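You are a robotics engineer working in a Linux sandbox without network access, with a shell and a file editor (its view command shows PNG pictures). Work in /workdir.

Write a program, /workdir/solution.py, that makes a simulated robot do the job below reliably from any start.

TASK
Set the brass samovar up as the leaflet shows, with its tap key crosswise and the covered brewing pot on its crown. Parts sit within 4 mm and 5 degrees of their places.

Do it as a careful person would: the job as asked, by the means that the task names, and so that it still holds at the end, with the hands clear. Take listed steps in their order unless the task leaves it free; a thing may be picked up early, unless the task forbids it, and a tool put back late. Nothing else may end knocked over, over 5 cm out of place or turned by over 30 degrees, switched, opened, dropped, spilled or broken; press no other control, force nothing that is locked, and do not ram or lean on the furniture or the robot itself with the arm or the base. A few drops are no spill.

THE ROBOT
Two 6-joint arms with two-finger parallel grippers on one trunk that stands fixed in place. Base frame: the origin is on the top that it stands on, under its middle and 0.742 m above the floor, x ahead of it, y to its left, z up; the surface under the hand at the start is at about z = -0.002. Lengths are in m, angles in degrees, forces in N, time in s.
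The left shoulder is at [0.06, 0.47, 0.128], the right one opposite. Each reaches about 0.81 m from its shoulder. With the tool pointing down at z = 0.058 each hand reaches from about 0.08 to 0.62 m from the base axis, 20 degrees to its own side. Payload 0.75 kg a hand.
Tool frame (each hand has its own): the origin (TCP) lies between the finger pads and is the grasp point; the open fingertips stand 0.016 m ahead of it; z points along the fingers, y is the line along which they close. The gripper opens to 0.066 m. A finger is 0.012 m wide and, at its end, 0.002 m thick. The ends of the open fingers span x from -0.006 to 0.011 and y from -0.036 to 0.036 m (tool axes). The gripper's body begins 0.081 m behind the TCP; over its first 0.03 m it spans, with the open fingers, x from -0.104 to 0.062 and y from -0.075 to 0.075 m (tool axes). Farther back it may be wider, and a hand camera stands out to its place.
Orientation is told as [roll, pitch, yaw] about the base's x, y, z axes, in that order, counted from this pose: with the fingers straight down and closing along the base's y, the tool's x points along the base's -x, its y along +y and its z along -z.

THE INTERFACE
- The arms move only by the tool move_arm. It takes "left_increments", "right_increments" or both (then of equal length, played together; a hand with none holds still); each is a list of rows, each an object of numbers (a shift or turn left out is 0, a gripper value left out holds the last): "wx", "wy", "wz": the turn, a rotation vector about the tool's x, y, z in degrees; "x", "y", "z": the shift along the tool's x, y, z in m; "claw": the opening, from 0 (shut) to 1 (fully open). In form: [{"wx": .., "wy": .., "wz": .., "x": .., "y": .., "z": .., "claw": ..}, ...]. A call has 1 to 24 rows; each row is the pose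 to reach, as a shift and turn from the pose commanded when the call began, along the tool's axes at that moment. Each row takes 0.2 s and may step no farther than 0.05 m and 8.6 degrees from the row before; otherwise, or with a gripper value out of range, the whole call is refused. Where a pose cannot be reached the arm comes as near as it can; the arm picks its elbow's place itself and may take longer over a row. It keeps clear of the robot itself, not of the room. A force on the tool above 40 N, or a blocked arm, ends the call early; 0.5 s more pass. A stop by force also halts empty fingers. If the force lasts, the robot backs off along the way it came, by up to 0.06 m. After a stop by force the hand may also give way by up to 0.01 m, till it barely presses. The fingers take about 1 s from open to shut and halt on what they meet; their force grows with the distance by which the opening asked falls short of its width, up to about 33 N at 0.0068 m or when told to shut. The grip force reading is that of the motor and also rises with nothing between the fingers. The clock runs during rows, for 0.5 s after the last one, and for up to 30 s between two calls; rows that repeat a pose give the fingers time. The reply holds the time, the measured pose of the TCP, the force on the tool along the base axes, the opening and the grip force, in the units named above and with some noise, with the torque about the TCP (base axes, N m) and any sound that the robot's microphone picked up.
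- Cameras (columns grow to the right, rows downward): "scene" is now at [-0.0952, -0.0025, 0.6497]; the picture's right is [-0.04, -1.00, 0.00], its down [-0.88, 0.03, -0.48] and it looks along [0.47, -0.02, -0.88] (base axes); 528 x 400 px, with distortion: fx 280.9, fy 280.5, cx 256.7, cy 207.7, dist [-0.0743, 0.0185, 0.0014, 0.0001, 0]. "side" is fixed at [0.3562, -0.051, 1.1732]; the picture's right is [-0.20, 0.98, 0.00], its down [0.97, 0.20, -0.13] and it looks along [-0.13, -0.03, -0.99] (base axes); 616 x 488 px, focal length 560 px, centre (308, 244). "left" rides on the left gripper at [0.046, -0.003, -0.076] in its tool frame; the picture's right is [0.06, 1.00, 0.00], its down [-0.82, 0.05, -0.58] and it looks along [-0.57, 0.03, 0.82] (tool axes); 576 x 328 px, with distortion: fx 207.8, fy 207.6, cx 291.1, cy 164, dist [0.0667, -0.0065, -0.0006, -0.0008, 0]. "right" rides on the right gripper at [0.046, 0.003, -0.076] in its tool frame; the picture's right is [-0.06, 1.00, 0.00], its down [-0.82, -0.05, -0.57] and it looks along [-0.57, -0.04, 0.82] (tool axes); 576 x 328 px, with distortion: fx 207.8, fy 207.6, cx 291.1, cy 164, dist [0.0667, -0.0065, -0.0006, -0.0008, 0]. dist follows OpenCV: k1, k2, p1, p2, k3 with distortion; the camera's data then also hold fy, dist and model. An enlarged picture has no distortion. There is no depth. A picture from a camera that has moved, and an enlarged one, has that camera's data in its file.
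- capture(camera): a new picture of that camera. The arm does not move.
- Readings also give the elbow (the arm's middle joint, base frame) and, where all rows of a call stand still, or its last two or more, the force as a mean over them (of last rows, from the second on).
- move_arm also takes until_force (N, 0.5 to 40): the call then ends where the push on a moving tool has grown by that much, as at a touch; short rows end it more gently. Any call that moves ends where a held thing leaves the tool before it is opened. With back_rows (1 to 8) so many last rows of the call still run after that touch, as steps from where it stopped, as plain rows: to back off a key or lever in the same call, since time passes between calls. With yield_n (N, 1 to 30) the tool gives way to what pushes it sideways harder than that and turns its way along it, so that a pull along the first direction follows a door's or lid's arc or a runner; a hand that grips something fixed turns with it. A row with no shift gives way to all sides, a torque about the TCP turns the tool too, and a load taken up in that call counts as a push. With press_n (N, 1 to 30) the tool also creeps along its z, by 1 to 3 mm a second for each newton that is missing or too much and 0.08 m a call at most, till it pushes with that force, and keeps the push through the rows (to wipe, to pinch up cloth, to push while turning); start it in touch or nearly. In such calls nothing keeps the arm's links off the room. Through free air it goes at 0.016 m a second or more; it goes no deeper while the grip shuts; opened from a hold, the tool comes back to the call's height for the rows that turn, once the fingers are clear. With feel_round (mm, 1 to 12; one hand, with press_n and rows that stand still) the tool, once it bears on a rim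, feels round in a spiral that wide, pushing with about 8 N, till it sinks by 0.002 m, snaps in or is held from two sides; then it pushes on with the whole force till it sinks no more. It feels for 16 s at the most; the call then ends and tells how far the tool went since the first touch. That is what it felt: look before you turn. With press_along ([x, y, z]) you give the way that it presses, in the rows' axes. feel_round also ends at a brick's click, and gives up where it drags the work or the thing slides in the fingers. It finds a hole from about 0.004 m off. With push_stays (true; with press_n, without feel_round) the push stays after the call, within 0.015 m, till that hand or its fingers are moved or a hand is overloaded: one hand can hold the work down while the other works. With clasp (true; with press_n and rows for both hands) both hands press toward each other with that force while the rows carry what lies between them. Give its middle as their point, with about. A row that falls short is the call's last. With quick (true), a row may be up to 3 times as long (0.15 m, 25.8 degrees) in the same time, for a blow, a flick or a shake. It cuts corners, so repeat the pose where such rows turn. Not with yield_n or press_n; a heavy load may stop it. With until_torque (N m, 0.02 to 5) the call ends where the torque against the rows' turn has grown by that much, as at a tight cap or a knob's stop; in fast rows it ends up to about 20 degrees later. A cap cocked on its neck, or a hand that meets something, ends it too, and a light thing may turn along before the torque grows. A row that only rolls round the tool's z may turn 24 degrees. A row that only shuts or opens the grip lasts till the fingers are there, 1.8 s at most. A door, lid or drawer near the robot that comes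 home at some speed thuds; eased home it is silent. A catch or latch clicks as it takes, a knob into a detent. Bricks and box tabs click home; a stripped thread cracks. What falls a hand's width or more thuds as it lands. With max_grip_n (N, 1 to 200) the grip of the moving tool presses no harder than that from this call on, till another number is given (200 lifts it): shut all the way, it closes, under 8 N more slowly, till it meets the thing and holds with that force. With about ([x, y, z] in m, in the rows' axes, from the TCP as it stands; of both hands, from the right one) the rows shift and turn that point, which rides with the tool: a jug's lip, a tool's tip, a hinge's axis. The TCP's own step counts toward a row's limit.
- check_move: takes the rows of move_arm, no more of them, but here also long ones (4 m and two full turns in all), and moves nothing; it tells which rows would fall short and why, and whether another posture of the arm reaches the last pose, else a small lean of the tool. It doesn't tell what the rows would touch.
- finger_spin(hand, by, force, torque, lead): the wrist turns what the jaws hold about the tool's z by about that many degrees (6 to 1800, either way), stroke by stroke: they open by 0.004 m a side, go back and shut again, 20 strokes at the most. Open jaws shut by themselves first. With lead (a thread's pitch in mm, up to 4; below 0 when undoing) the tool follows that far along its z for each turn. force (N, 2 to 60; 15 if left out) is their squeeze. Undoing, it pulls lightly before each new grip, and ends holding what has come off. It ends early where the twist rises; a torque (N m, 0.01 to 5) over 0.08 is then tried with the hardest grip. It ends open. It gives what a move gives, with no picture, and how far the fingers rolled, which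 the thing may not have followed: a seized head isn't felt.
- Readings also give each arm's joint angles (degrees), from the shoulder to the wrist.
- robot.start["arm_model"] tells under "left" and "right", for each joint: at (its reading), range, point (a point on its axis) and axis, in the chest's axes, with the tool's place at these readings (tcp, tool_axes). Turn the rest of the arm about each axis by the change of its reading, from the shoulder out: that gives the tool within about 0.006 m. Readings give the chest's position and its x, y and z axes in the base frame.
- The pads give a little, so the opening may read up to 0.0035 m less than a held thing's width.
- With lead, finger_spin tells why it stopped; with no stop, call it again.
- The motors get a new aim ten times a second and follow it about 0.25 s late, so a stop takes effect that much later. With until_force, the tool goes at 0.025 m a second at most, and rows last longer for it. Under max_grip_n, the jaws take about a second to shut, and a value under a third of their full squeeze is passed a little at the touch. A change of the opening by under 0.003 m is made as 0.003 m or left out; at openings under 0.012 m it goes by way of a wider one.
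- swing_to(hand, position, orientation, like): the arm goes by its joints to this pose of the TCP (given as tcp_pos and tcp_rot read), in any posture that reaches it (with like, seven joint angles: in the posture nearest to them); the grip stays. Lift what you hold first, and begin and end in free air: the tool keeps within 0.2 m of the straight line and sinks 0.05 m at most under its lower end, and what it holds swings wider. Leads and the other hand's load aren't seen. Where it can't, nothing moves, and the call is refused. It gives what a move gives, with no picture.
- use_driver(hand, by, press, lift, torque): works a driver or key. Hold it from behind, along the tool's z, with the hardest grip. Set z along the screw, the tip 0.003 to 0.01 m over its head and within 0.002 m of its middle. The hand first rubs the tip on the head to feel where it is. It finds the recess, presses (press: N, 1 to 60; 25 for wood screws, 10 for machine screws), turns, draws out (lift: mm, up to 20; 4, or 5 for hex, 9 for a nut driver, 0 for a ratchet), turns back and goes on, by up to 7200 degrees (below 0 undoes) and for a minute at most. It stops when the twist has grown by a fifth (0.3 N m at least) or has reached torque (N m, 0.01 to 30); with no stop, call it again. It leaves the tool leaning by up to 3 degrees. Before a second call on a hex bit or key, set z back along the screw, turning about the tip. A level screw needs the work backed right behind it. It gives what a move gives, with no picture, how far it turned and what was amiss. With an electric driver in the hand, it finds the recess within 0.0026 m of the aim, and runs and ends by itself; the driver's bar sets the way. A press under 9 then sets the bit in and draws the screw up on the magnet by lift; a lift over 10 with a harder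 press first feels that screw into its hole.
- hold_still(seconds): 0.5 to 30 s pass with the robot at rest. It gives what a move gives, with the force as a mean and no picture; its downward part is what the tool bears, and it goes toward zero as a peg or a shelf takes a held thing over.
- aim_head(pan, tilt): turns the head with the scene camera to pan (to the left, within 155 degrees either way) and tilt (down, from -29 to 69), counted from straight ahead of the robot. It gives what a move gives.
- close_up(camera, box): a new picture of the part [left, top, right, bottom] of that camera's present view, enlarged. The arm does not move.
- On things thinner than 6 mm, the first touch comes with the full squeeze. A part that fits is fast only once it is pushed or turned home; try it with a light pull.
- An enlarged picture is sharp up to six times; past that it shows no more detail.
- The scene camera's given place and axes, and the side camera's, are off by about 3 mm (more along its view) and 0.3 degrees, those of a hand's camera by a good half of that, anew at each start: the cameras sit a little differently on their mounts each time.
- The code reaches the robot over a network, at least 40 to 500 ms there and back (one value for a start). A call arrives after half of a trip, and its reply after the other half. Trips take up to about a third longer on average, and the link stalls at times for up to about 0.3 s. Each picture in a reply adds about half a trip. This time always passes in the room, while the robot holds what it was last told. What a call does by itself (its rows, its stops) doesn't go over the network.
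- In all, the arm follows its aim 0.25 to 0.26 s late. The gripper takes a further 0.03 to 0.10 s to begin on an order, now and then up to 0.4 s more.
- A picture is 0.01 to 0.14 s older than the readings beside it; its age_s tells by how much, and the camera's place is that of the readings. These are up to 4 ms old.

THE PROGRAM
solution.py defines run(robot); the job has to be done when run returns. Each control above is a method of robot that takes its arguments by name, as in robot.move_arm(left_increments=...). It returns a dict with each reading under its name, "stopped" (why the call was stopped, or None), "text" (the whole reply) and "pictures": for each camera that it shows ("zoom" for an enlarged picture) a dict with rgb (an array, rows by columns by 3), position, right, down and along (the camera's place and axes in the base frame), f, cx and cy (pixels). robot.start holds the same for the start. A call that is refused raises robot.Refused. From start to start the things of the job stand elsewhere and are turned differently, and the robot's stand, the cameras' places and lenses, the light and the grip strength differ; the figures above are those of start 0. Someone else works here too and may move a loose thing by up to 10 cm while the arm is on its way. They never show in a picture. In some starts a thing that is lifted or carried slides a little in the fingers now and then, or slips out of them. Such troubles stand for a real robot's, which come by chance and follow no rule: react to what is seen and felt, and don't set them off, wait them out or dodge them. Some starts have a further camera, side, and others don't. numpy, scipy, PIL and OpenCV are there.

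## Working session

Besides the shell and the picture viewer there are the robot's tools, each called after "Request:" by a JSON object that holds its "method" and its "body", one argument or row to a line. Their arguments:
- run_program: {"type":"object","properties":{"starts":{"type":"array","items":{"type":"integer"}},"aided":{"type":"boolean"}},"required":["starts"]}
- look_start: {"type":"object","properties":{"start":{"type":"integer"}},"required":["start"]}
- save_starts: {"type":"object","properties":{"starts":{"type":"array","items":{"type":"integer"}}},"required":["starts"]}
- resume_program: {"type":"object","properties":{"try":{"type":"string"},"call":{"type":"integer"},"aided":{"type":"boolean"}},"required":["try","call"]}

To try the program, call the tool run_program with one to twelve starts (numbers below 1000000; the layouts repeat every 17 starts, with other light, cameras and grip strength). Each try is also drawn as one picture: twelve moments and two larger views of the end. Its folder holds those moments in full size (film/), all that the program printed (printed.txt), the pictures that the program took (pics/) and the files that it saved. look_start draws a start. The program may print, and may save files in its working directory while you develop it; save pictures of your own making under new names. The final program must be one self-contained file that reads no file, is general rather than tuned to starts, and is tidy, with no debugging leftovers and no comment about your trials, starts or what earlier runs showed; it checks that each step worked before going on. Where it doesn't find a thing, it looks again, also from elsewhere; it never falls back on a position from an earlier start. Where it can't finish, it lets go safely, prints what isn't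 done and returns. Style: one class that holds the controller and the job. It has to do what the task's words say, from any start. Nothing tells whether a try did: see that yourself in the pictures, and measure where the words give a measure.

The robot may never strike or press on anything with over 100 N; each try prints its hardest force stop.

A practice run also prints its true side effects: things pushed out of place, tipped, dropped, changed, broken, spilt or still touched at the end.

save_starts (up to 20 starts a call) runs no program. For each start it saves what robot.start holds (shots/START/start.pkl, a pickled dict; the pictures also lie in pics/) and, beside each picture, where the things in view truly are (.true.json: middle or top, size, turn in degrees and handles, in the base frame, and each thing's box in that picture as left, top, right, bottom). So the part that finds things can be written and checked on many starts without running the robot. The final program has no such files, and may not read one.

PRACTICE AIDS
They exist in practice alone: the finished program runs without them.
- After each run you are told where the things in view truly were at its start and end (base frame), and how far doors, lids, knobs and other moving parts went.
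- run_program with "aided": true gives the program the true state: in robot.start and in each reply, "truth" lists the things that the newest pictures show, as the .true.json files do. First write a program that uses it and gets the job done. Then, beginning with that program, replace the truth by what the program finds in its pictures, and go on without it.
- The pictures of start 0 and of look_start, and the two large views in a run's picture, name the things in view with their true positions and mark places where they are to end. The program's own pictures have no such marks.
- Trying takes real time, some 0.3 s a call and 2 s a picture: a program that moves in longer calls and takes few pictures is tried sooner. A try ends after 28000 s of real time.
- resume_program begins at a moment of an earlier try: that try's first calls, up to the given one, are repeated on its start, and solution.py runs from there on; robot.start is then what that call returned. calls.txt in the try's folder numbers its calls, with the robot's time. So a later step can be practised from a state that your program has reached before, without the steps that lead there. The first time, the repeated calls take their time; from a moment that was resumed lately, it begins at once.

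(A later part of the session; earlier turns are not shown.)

View /workdir/tmp/m0.png

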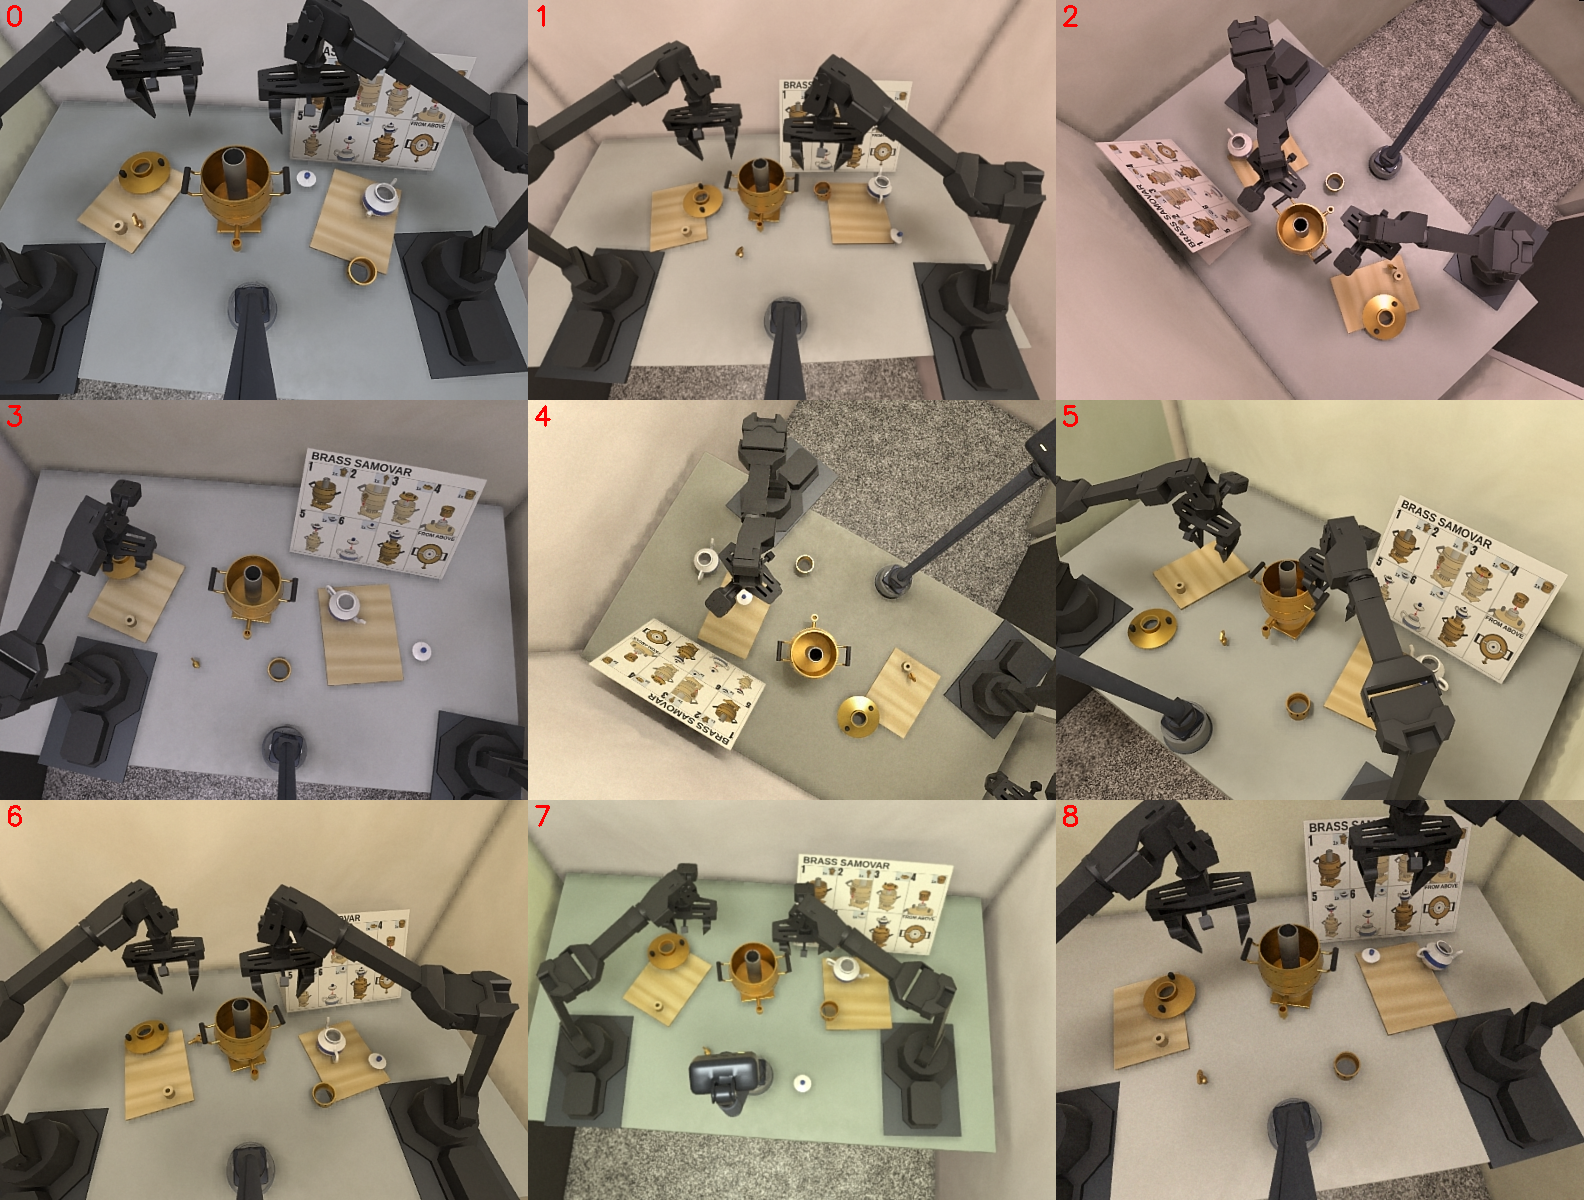

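View /workdir/tmp/m1.png

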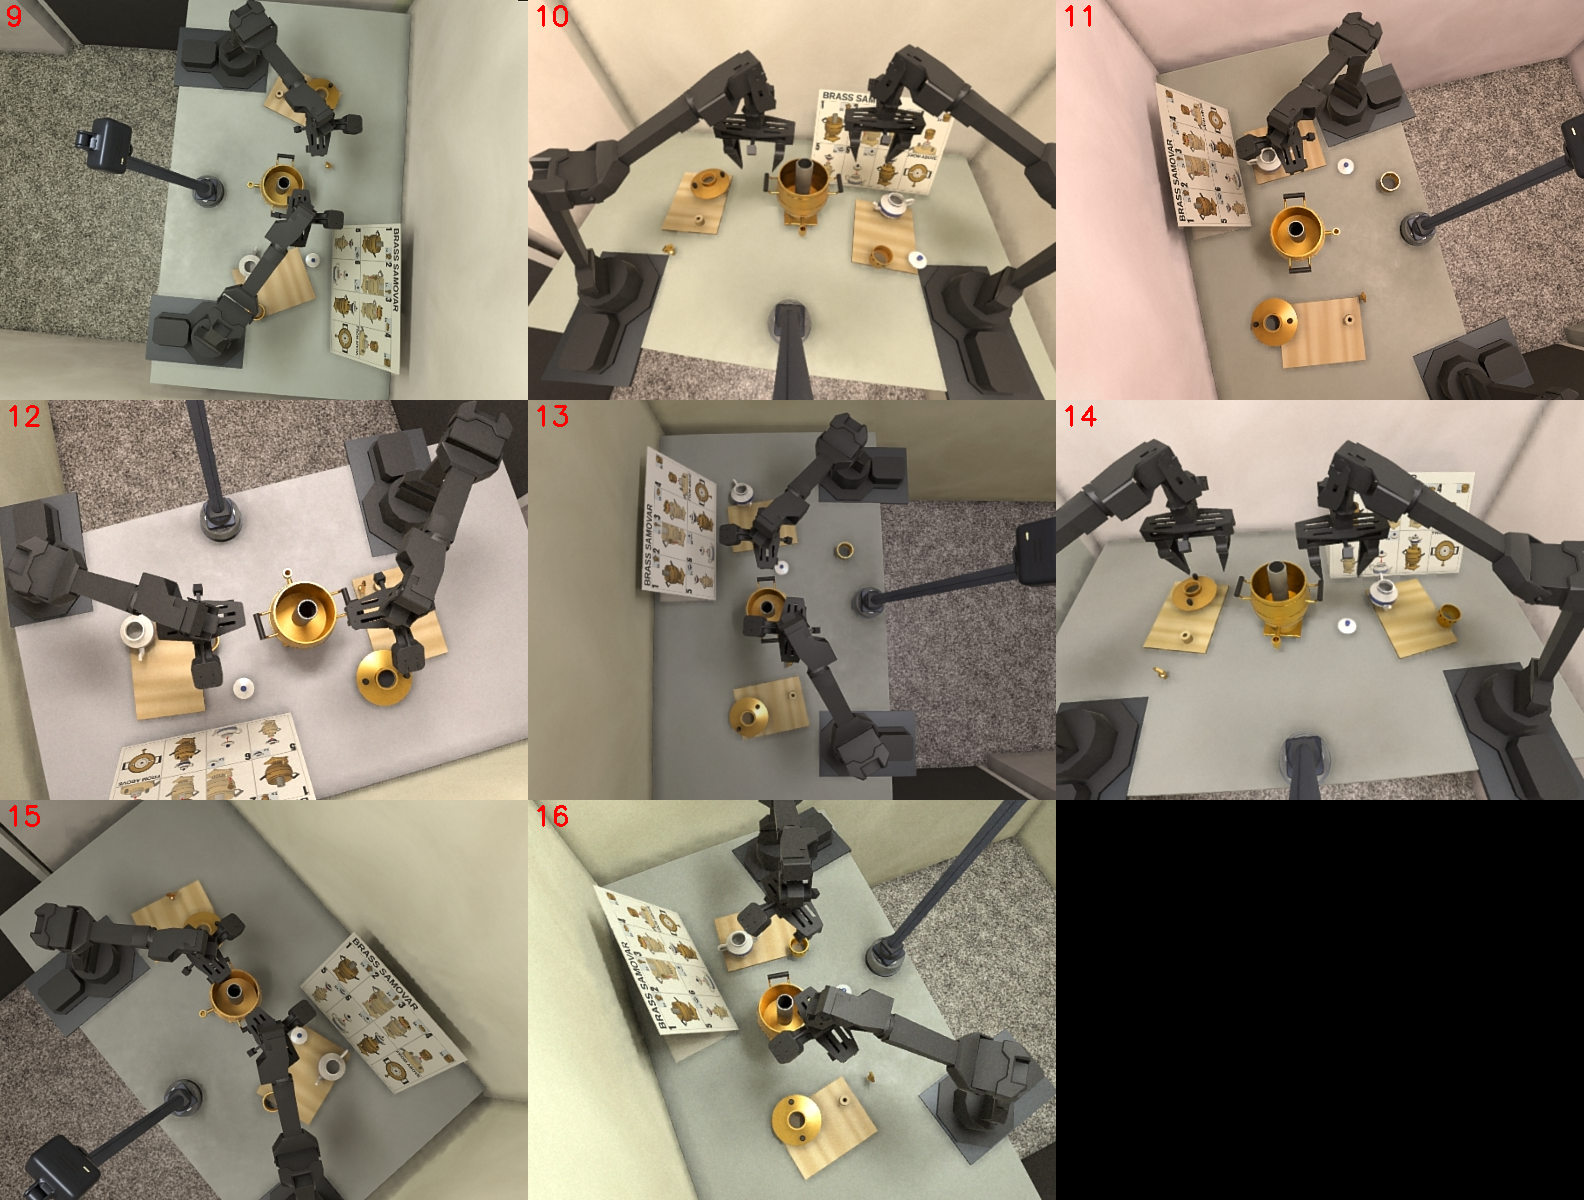

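```bash
cd /workdir && cat > solution.py <<'E'
def run(robot):
    for box in ([285,40,495,190],[300,55,395,120],[385,65,490,135],[290,105,385,170],[375,115,475,185],[195,145,310,245],[180,640-400,215,680-400],[255,250,305,290],[315,180,375,230],[405,235,440,268],[110,200,150,240]):
        r=robot.close_up(camera='scene',box=box)
        print({k:v for k,v in r['pictures']['zoom'].items() if k!='rgb'}, r['pictures']['zoom']['rgb'].shape)
    print(r['text'])
    print(r.keys())
E
```

```text
(no output)
```

Request:
{"method": "run_program", "body": {
  "starts": [3]
}}

```text
start 3: the program ran to its end; ended at 6 s after 11 calls; force stops 0; side effects: none; picture: runs/002_start3/film.png
truly, at the start (base frame, m): brass charcoal samovar middle [0.328, 0.148, 0.102], turned -86.0 degrees; brass tap key middle [0.157, 0.255, 0.02], turned 50.0 degrees; samovar ring lid middle [0.403, 0.523, 0.017], turned 119.0 degrees; samovar crown middle [0.183, 0.049, 0.012], turned 144.0 degrees; small brewing pot middle [0.377, -0.083, 0.033], turned -128.0 degrees; brewing pot cover middle [0.308, -0.301, 0.007], turned -96.0 degrees; samovar lid board middle [0.318, 0.46, 0.008], turned -102.0 degrees
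truly, at the end (base frame, m): brass charcoal samovar middle [0.328, 0.148, 0.102], turned -86.0 degrees; brass tap key middle [0.157, 0.255, 0.02], turned 50.0 degrees; samovar ring lid middle [0.403, 0.523, 0.017], turned 119.0 degrees; samovar crown middle [0.183, 0.049, 0.012], turned 144.0 degrees; small brewing pot middle [0.377, -0.083, 0.033], turned -128.0 degrees; brewing pot cover middle [0.308, -0.301, 0.007], turned -96.0 degrees; samovar lid board middle [0.318, 0.46, 0.008], turned -102.0 degrees
0614, -0.9531]), 'f': 2610.1, 'cx': -237.2, 'cy': 863.5, 'age_s': 0.045} (399, 528, 3)
{'position': array([-0.0271,  0.0662,  1.1964]), 'right': array([ 0.2027, -0.9792,  0.    ]), 'down': array([-0.9333, -0.1932, -0.3028]), 'along': array([ 0.2965,  0.0614, -0.9531]), 'f': 2301.0, 'cx': -621.7, 'cy': 728.8, 'age_s': 0.033} (399, 528, 3)
{'position': array([-0.0271,  0.0662,  1.1964]), 'right': array([ 0.2027, -0.9792,  0.    ]), 'down': array([-0.9333, -0.1932, -0.3028]), 'along': array([ 0.2965,  0.0614, -0.9531]), 'f': 2626.7, 'cx': -183.1, 'cy': 588.3, 'age_s': 0.051} (399, 528, 3)
{'position': array([-0.0271,  0.0662,  1.1964]), 'right': array([ 0.2027, -0.9792,  0.    ]), 'down': array([-0.9333, -0.1932, -0.3028]), 'along': array([ 0.2965,  0.0614, -0.9531]), 'f': 2442.7, 'cx': -607.0, 'cy': 499.8, 'age_s': 0.042} (399, 528, 3)
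{'position': array([-0.0271,  0.0662,  1.1964]), 'right': array([ 0.2027, -0.9792,  0.    ]), 'down': array([-0.9333, -0.1932, -0.3028]), 'along': array([ 0.2965,  0.0614, -0.9531]), 'f': 1901.5, 'cx': 280.7, 'cy': 250.3, 'age_s': 0.049} (399, 528, 3)
{'position': array([-0.0271,  0.0662,  1.1964]), 'right': array([ 0.2027, -0.9792,  0.    ]), 'down': array([-0.9333, -0.1932, -0.3028]), 'along': array([ 0.2965,  0.0614, -0.9531]), 'f': 4747.6, 'cx': 852.8, 'cy': -321.4, 'age_s': 0.027} (399, 528, 3)
{'position': array([-0.0271,  0.0662,  1.1964]), 'right': array([ 0.2027, -0.9792,  0.    ]), 'down': array([-0.9333, -0.1932, -0.3028]), 'along': array([ 0.2965,  0.0614, -0.9531]), 'f': 4757.9, 'cx': 31.8, 'cy': -421.9, 'age_s': 0.038} (399, 528, 3)
{'position': array([-0.0271,  0.0662,  1.1964]), 'right': array([ 0.2027, -0.9792,  0.    ]), 'down': array([-0.9333, -0.1932, -0.3028]), 'along': array([ 0.2965,  0.0614, -0.9531]), 'f': 3793.1, 'cx': -438.7, 'cy': 221.3, 'age_s': 0.045} (399, 528, 3)
{'position': array([-0.0271,  0.0662,  1.1964]), 'right': array([ 0.2027, -0.9792,  0.    ]), 'down': array([-0.9333, -0.1932, -0.3028]), 'along': array([ 0.2965,  0.0614, -0.9531]), 'f': 5699.5, 'cx': -1729.6, 'cy': -327.6, 'age_s': 0.05} (399, 528, 3)
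{'position': array([-0.0271,  0.0662,  1.1964]), 'right': array([ 0.2027, -0.9792,  0.    ]), 'down': array([-0.9333, -0.1932, -0.3028]), 'along': array([ 0.2965,  0.0614, -0.9531]), 'f': 4727.0, 'cx': 1522.8, 'cy': 77.5, 'age_s': 0.041} (399, 528, 3)
9.88 times; it has an f, cx and cy of its own
dict_keys(['stopped', 'text', '9.88 times; it has an f, cx and cy of its own', 'pictures'])
```

```bash
cd /workdir && ls runs/002_start3 runs/002_start3/pics; cat runs/002_start3/calls.txt; cat > mont.py <<'E'
import sys,cv2,numpy as np
def mont(files,out,cols=3,scale=1.0,label=True):
    ims=[cv2.imread(f) for f in files]
    h=max(i.shape[0] for i in ims); w=max(i.shape[1] for i in ims)
    o=[]
    for f,i in zip(files,ims):
        c=np.zeros((h,w,3),np.uint8); c[:i.shape[0],:i.shape[1]]=i
        c=cv2.resize(c,None,fx=scale,fy=scale,interpolation=cv2.INTER_CUBIC if scale>1 else cv2.INTER_AREA)
        if label: cv2.putText(c,f.split('/')[-1][:-4],(3,14),0,0.5,(0,0,255),1)
        o.append(c)
    while len(o)%cols: o.append(o[0]*0)
    cv2.imwrite(out,np.vstack([np.hstack(o[r:r+cols]) for r in range(0,len(o),cols)]))
if __name__=='__main__':
    mont(sys.argv[4:],sys.argv[1],int(sys.argv[2]),float(sys.argv[3]))
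E
python3 mont.py tmp/a.png 2 1.6 runs/002_start3/pics/00[2-5]_zoom.png; python3 mont.py tmp/b.png 3 1 runs/002_start3/pics/00[6-9]_zoom.png runs/002_start3/pics/01*_zoom.png
```

```text
runs/002_start3:
calls.txt
film
film.png
pics
printed.txt
solution.py

runs/002_start3/pics:
000_left.json
000_left.png
000_right.json
000_right.png
000_scene.json
000_scene.png
000_side.json
000_side.png
001_zoom.json
001_zoom.png
002_zoom.json
002_zoom.png
003_zoom.json
003_zoom.png
004_zoom.json
004_zoom.png
005_zoom.json
005_zoom.png
006_zoom.json
006_zoom.png
007_zoom.json
007_zoom.png
008_zoom.json
008_zoom.png
009_zoom.json
009_zoom.png
010_zoom.json
010_zoom.png
011_zoom.json
011_zoom.png
1 0.2 s close_up
2 0.8 s close_up
3 1.3 s close_up
4 1.8 s close_up
5 2.3 s close_up
6 2.9 s close_up
7 3.4 s close_up
8 3.9 s close_up
9 4.4 s close_up
10 5.0 s close_up
11 5.6 s close_up
```

View /workdir/tmp/a.png

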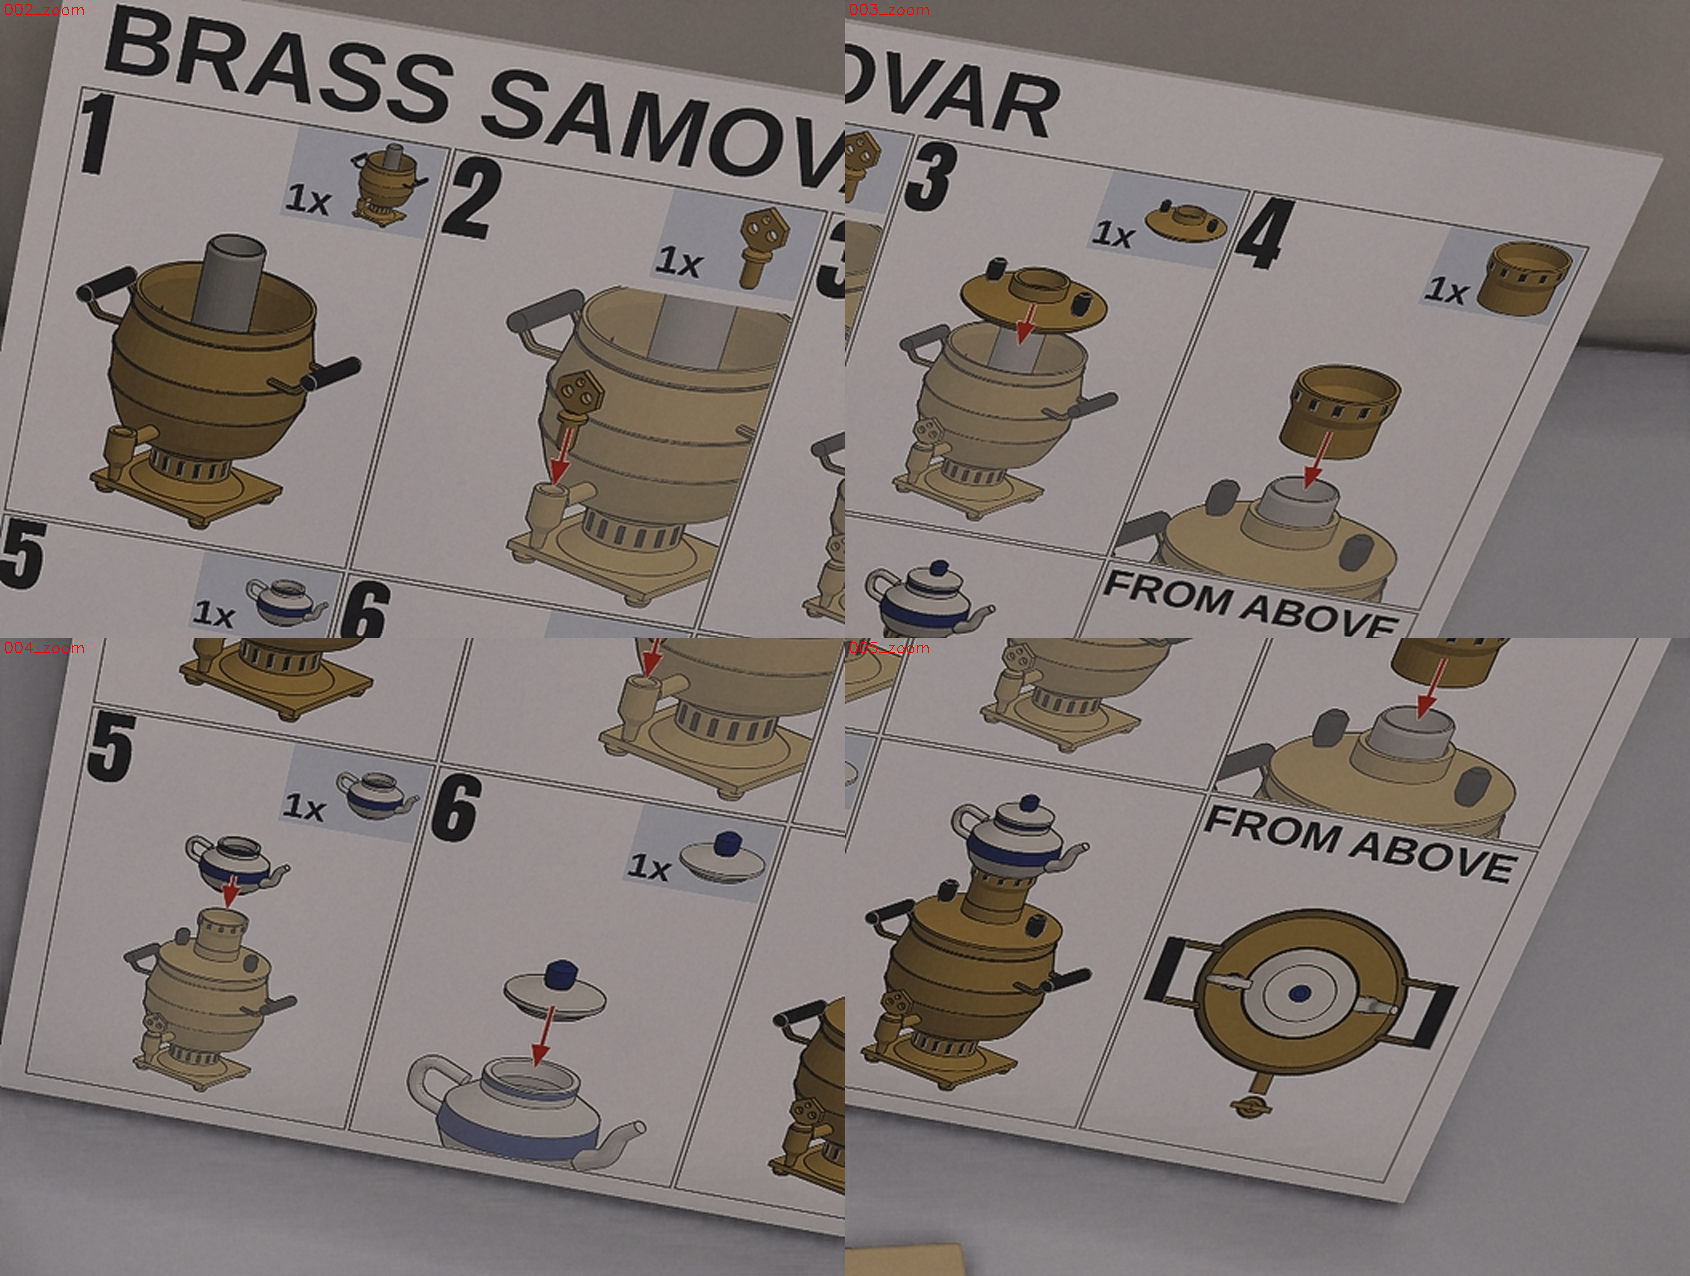

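View /workdir/tmp/b.png

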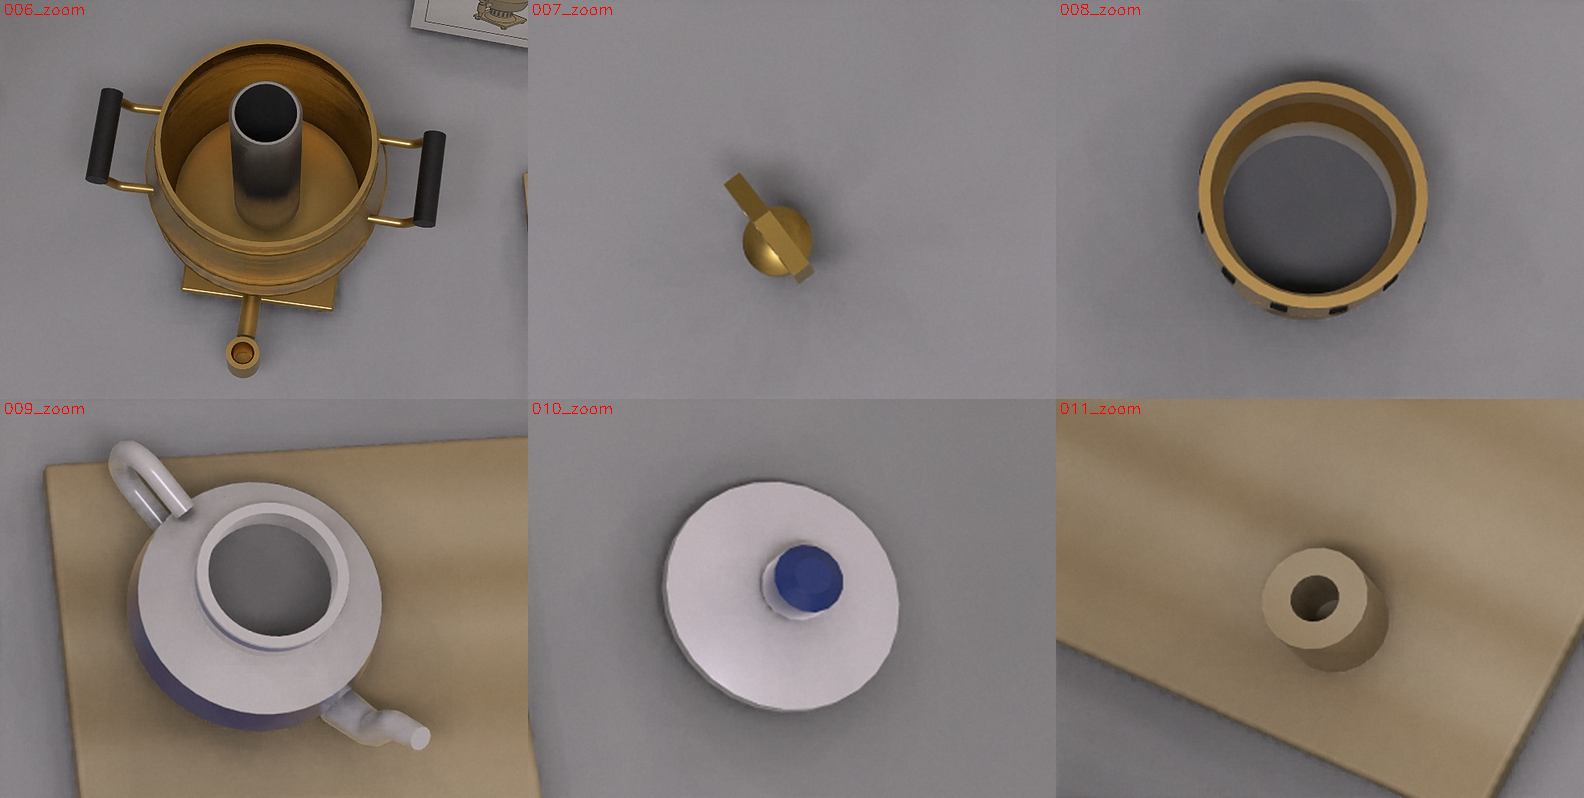

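Request:
{"method": "save_starts", "body": {
  "starts": [17,18,19,20,21,22,23,24,25,26,27,28,29,30,31,32,33,40,57,74]
}}

```text
shots/17: start.pkl, pics/000_scene.true.json, pics/000_right.true.json, pics/000_left.true.json, pics/000_side.true.json
shots/18: start.pkl, pics/000_scene.true.json, pics/000_right.true.json, pics/000_left.true.json, pics/000_side.true.json
shots/19: start.pkl, pics/000_scene.true.json, pics/000_right.true.json, pics/000_left.true.json, pics/000_side.true.json
shots/20: start.pkl, pics/000_scene.true.json, pics/000_right.true.json, pics/000_left.true.json, pics/000_side.true.json
shots/21: start.pkl, pics/000_scene.true.json, pics/000_right.true.json, pics/000_left.true.json, pics/000_side.true.json
shots/22: start.pkl, pics/000_scene.true.json, pics/000_right.true.json, pics/000_left.true.json, pics/000_side.true.json
shots/23: start.pkl, pics/000_scene.true.json, pics/000_right.true.json, pics/000_left.true.json, pics/000_side.true.json
shots/24: start.pkl, pics/000_scene.true.json, pics/000_right.true.json, pics/000_left.true.json, pics/000_side.true.json
shots/25: start.pkl, pics/000_scene.true.json, pics/000_right.true.json, pics/000_left.true.json, pics/000_side.true.json
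shots/26: start.pkl, pics/000_scene.true.json, pics/000_right.true.json, pics/000_left.true.json, pics/000_side.true.json
shots/27: start.pkl, pics/000_scene.true.json, pics/000_right.true.json, pics/000_left.true.json, pics/000_side.true.json
shots/28: start.pkl, pics/000_scene.true.json, pics/000_right.true.json, pics/000_left.true.json, pics/000_side.true.json
shots/29: start.pkl, pics/000_scene.true.json, pics/000_right.true.json, pics/000_left.true.json, pics/000_side.true.json
shots/30: start.pkl, pics/000_scene.true.json, pics/000_right.true.json, pics/000_left.true.json, pics/000_side.true.json
shots/31: start.pkl, pics/000_scene.true.json, pics/000_right.true.json, pics/000_left.true.json, pics/000_side.true.json
shots/32: start.pkl, pics/000_scene.true.json, pics/000_right.true.json, pics/000_left.true.json, pics/000_side.true.json
shots/33: start.pkl, pics/000_scene.true.json, pics/000_right.true.json, pics/000_left.true.json, pics/000_side.true.json
shots/40: start.pkl, pics/000_scene.true.json, pics/000_right.true.json, pics/000_left.true.json, pics/000_side.true.json
shots/57: start.pkl, pics/000_scene.true.json, pics/000_right.true.json, pics/000_left.true.json, pics/000_side.true.json
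shots/74: start.pkl, pics/000_scene.true.json, pics/000_right.true.json, pics/000_left.true.json, pics/000_side.true.json
```

```bash
cd /workdir && python3 -c "
import json,pickle,glob
for s in [0,17,1,18,6,23,40,57,74,7,24]:
    t=json.load(open(f'/workdir/shots/{s}/pics/000_scene.true.json'))
    print('--',s)
    for x in t['things'][:6]: print('  ',x['name'][:22].ljust(22),x['centre'],x['size'],x['yaw'],x['tilt'])
for s in list(range(17,34))+[40,57,74]:
    d=pickle.load(open(f'shots/{s}/start.pkl','rb'))
    p=d['pictures']['scene']
    print(s,len(d['pictures']),p['position'],p['f'],d.get('head pan, tilt'),d['pictures'].get('side',{}).get('position'),d['pictures'].get('side',{}).get('f'))
"
```

```text
-- 0
   brass charcoal samovar [0.213, 0.026, 0.117] [0.226, 0.205, 0.239] -92.0 0
   brass tap key          [0.203, 0.272, 0.038] [0.032, 0.019, 0.061] -163.0 0
   samovar ring lid       [0.369, 0.289, 0.027] [0.144, 0.144, 0.039] 109.0 0
   samovar crown          [0.067, -0.247, 0.024] [0.063, 0.063, 0.044] 35.0 10
   small brewing pot      [0.245, -0.332, 0.041] [0.152, 0.091, 0.07] 136.0 0
   brewing pot cover      [0.337, -0.159, 0.014] [0.054, 0.054, 0.032] 65.0 0
-- 17
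   brass charcoal samovar [0.213, 0.026, 0.117] [0.226, 0.205, 0.239] -92.0 0
   brass tap key          [0.203, 0.272, 0.038] [0.032, 0.019, 0.061] -163.0 0
   samovar ring lid       [0.369, 0.289, 0.027] [0.144, 0.144, 0.039] 109.0 0
   samovar crown          [0.068, -0.247, 0.024] [0.063, 0.063, 0.044] 35.0 10
   small brewing pot      [0.246, -0.332, 0.041] [0.152, 0.091, 0.07] 136.0 0
   brewing pot cover      [0.337, -0.159, 0.014] [0.054, 0.054, 0.032] 65.0 0
-- 1
   brass charcoal samovar [0.311, 0.08, 0.101] [0.203, 0.184, 0.214] -91.0 0
   brass tap key          [0.167, 0.134, 0.021] [0.028, 0.017, 0.055] 147.0 0
   samovar ring lid       [0.346, 0.284, 0.02] [0.129, 0.129, 0.035] -164.0 0
   samovar crown          [0.393, -0.107, 0.02] [0.057, 0.057, 0.04] 112.0 15
   small brewing pot      [0.411, -0.292, 0.034] [0.137, 0.081, 0.063] -9.0 0
   brewing pot cover      [0.246, -0.327, 0.014] [0.048, 0.048, 0.028] 97.0 30
-- 18
   brass charcoal samovar [0.311, 0.08, 0.101] [0.203, 0.184, 0.214] -91.0 0
   brass tap key          [0.167, 0.134, 0.021] [0.028, 0.017, 0.055] 147.0 0
   samovar ring lid       [0.346, 0.284, 0.02] [0.129, 0.129, 0.035] -164.0 0
   samovar crown          [0.393, -0.107, 0.02] [0.057, 0.057, 0.04] 112.0 15
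   small brewing pot      [0.411, -0.292, 0.034] [0.137, 0.081, 0.063] -9.0 0
   brewing pot cover      [0.246, -0.327, 0.014] [0.048, 0.048, 0.028] 97.0 30
-- 6
   brass charcoal samovar [0.281, -0.009, 0.108] [0.212, 0.192, 0.224] -78.0 0
   brass tap key          [0.359, 0.139, 0.004] [0.03, 0.018, 0.057] 32.0 101
   samovar ring lid       [0.381, 0.293, 0.023] [0.135, 0.135, 0.037] -71.0 9
   samovar crown          [0.145, -0.2, 0.022] [0.059, 0.059, 0.042] 113.0 12
   small brewing pot      [0.296, -0.257, 0.038] [0.143, 0.085, 0.065] -3.0 0
   brewing pot cover      [0.231, -0.382, 0.02] [0.05, 0.05, 0.03] -63.0 0
-- 23
   brass charcoal samovar [0.281, -0.009, 0.108] [0.212, 0.192, 0.224] -78.0 0
   brass tap key          [0.359, 0.139, 0.004] [0.03, 0.018, 0.057] 32.0 101
   samovar ring lid       [0.381, 0.293, 0.023] [0.135, 0.135, 0.037] -71.0 9
   samovar crown          [0.145, -0.2, 0.022] [0.059, 0.059, 0.042] 113.0 12
   small brewing pot      [0.296, -0.257, 0.038] [0.143, 0.085, 0.065] -3.0 0
   brewing pot cover      [0.231, -0.382, 0.02] [0.05, 0.05, 0.03] -63.0 0
-- 40
   brass charcoal samovar [0.281, -0.009, 0.108] [0.212, 0.192, 0.224] -78.0 0
   brass tap key          [0.359, 0.139, 0.004] [0.03, 0.018, 0.057] 32.0 101
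   samovar ring lid       [0.381, 0.293, 0.023] [0.135, 0.135, 0.037] -71.0 9
   samovar crown          [0.145, -0.2, 0.022] [0.059, 0.059, 0.042] 113.0 12
   small brewing pot      [0.296, -0.257, 0.038] [0.143, 0.085, 0.065] -3.0 0
   brewing pot cover      [0.231, -0.382, 0.02] [0.05, 0.05, 0.03] -63.0 0
-- 57
   brass charcoal samovar [0.281, -0.009, 0.108] [0.212, 0.192, 0.224] -78.0 0
   brass tap key          [0.359, 0.139, 0.004] [0.03, 0.018, 0.057] 32.0 101
   samovar ring lid       [0.381, 0.293, 0.023] [0.135, 0.135, 0.037] -71.0 9
   samovar crown          [0.145, -0.2, 0.022] [0.059, 0.059, 0.042] 113.0 12
   small brewing pot      [0.296, -0.257, 0.038] [0.143, 0.085, 0.065] -3.0 0
   brewing pot cover      [0.231, -0.382, 0.02] [0.05, 0.05, 0.03] -63.0 0
-- 74
   brass charcoal samovar [0.281, -0.009, 0.108] [0.212, 0.192, 0.224] -78.0 0
   brass tap key          [0.359, 0.139, 0.004] [0.03, 0.018, 0.057] 32.0 101
   samovar ring lid       [0.381, 0.293, 0.023] [0.135, 0.135, 0.037] -71.0 9
   samovar crown          [0.145, -0.2, 0.022] [0.059, 0.059, 0.042] 113.0 12
   small brewing pot      [0.296, -0.257, 0.038] [0.143, 0.085, 0.065] -3.0 0
   brewing pot cover      [0.231, -0.382, 0.02] [0.05, 0.05, 0.03] -63.0 0
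-- 7
   brass charcoal samovar [0.254, 0.002, 0.101] [0.203, 0.184, 0.214] -81.0 0
   brass tap key          [0.061, 0.134, 0.022] [0.028, 0.017, 0.055] -135.0 0
   samovar ring lid       [0.376, 0.277, 0.019] [0.129, 0.129, 0.035] 115.0 8
   samovar crown          [0.19, -0.211, 0.023] [0.057, 0.057, 0.04] 21.0 0
   small brewing pot      [0.317, -0.261, 0.034] [0.137, 0.081, 0.063] -114.0 0
   brewing pot cover      [-0.019, -0.137, 0.009] [0.048, 0.048, 0.028] -164.0 0
-- 24
   brass charcoal samovar [0.254, 0.002, 0.101] [0.203, 0.184, 0.214] -81.0 0
   brass tap key          [0.061, 0.134, 0.022] [0.028, 0.017, 0.055] -135.0 0
   samovar ring lid       [0.376, 0.277, 0.019] [0.129, 0.129, 0.035] 115.0 8
   samovar crown          [0.19, -0.211, 0.023] [0.057, 0.057, 0.04] 21.0 0
   small brewing pot      [0.317, -0.261, 0.034] [0.137, 0.081, 0.063] -114.0 0
   brewing pot cover      [-0.019, -0.137, 0.009] [0.048, 0.048, 0.028] -164.0 0
17 4 [ 0.2    -0.2905  1.1487] 339.2 None [-0.2061  0.6317  0.7937] 610.6
18 4 [-0.0901 -0.0069  0.6555] 251.2 [-5.6, 56.7] [-0.1533  0.6705  0.5728] 670.4
19 4 [0.2467 0.0428 1.5558] 454.6 None [-0.2795  0.705   0.4766] 656.4
20 4 [-0.0453  0.0031  1.1874] 384.7 None [0.2359 0.5625 1.5141] 631.6
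21 4 [ 0.5201 -0.0947  1.1398] 486.4 None [-0.4624  0.418   0.3967] 624.8
22 4 [-0.09   -0.0015  0.6551] 289.9 [-1.2, 57.0] [ 0.275  -0.1881  1.5503] 670.4
23 4 [-0.0908 -0.0089  0.6549] 227.2 [-7.3, 57.2] [ 0.1131 -0.0225  1.5266] 670.4
24 4 [ 0.2892 -0.1313  1.5162] 505.3 None [-0.1974  0.6357  0.7671] 661.3
25 4 [ 0.005  -0.5603  0.9814] 479.1 None [-0.3125  0.567   0.5474] 635.7
26 4 [0.3523 0.2309 1.5317] 462.0 None [-0.0889 -0.0285  1.1739] 582.6
27 4 [-0.0893 -0.0063  0.6564] 239.3 [-5.1, 56.0] [0.3362 0.1198 1.5035] 613.4
28 4 [ 0.0175 -0.1478  1.141 ] 486.7 None [ 0.5185 -0.0673  1.504 ] 643.8
29 4 [-0.2231  0.1371  1.3931] 512.7 None [0.4518 0.1668 1.1203] 423.6
30 4 [ 0.0357 -0.2898  1.1366] 434.6 None [0.2614 0.1499 1.5535] 641.0
31 4 [0.5304 0.0645 1.1353] 409.3 None [-0.3112  0.5785  0.5547] 637.9
32 4 [-0.0446  0.0493  1.1141] 505.1 None [-0.2845  0.7657  0.5893] 670.4
33 4 [0.3981 0.2124 1.0694] 404.8 None [-0.1293 -0.2019  1.3687] 670.4
40 4 [-0.0899 -0.0051  0.6555] 304.4 [-4.2, 56.7] [ 0.0105 -0.1339  1.1508] 571.8
57 4 [-0.0565 -0.0125  1.1316] 493.9 None [ 0.5322 -0.0022  1.5047] 670.4
74 4 [0.4001 0.1168 1.1572] 373.5 None [-0.474   0.5329  0.4393] 659.5
```

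```bash
cd /workdir
cat > devlib.py <<'E'
import numpy as np
from scipy.spatial.transform import Rotation as Rot
R0=np.diag([-1.,1,-1])
def rpy2R(r): return Rot.from_euler('xyz',r,degrees=True).as_matrix()@R0
def R2rpy(R): return Rot.from_matrix(R@R0).as_euler('xyz',degrees=True)
def proj(p,X):
    d=np.atleast_2d(X)-p['position']
    x=d@p['right']/(d@p['along']); y=d@p['down']/(d@p['along'])
    if p.get('dist') is not None:
        k1,k2,p1,p2,k3=p['dist']; r2=x*x+y*y; g=1+k1*r2+k2*r2*r2
        x,y=x*g+2*p1*x*y+p2*(r2+2*x*x), y*g+p1*(r2+2*y*y)+2*p2*x*y
    return np.c_[x*p['f']+p['cx'],y*p.get('fy',p['f'])+p['cy']]
class Dev:
    def __init__(s,robot):
        s.r=robot; s.last=robot.start; s.pics=dict(robot.start['pictures'])
        s.cmd={h:(np.array(s.last[h+'_tcp_pos']),rpy2R(s.last[h+'_tcp_rot'])) for h in('left','right')}
    def goto(s,h,p,rpy,claw=None,step=0.04,**k):
        p=np.array(p,float); R=rpy2R(rpy) if np.shape(rpy)==(3,) else rpy
        p0,Ra=s.cmd[h]
        d=Ra.T@(p-p0); w=Rot.from_matrix(Ra.T@R).as_rotvec(degrees=True)
        n=int(max(1,np.ceil(np.linalg.norm(d)/step),np.ceil(np.linalg.norm(w)/8.0)))
        rows=[dict(zip(('x','y','z','wx','wy','wz'),map(float,np.r_[d,w]*i/n))) for i in range(1,n+1)]
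        if claw is not None: rows[0]['claw']=claw
        s.last=s.r.move_arm(**{h+'_increments':rows},**k); s.cmd[h]=(p,R)
        if s.last['stopped']: print('STOP',s.last['stopped'])
        return s.last
    def swing(s,h,p,rpy):
        s.last=s.r.swing_to(hand=h,position=list(map(float,p)),orientation=list(map(float,rpy))); s.cmd[h]=(np.array(p,float),rpy2R(rpy))
        return s.last
    def cap(s,c):
        s.pics[c]=s.r.capture(camera=c)['pictures'][c]; return s.pics[c]
    def zoom(s,c,X,rad):
        p=s.pics[c]; u=proj(p,np.array(X))[0]; r=rad*p['f']/((np.array(X)-p['position'])@p['along'])
        H,W=p['rgb'].shape[:2]
        b=[max(0,u[0]-r),max(0,u[1]-r),min(W,u[0]+r),min(H,u[1]+r)]
        try: return s.r.close_up(camera=c,box=[int(round(x)) for x in b])['pictures']['zoom']
        except s.r.Refused as e: print('refused',b,e)
E
cat > exp1.py <<'E'
def run(robot):
    d=Dev(robot)
    T={t['name']:t for t in robot.start['truth']}
    r=d.swing('left',[0.2,0.55,0.35],[0,0,0]); print(r['text'])
    r=d.goto('right',[0.2,-0.55,0.35],[0,0,0]); print(r['text'],r.keys(),list(r.get('pictures',{})))
    for c in('scene','side'):
        d.cap(c)
        for n,t in T.items():
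            if 'board' in n or 'leaflet' in n: continue
            d.zoom(c,t['centre'],max(t['size'])*0.62)
        t=T['brass charcoal samovar']; a=np.radians(t['yaw']); c0=np.array(t['centre'])
        d.zoom(c,c0+[0,0,0.08],0.09)
        d.zoom(c,c0+[0.09*np.sin(a),-0.09*np.cos(a),-0.04],0.06)
E
cat devlib.py exp1.py > solution.py
```

```text
(no output)
```

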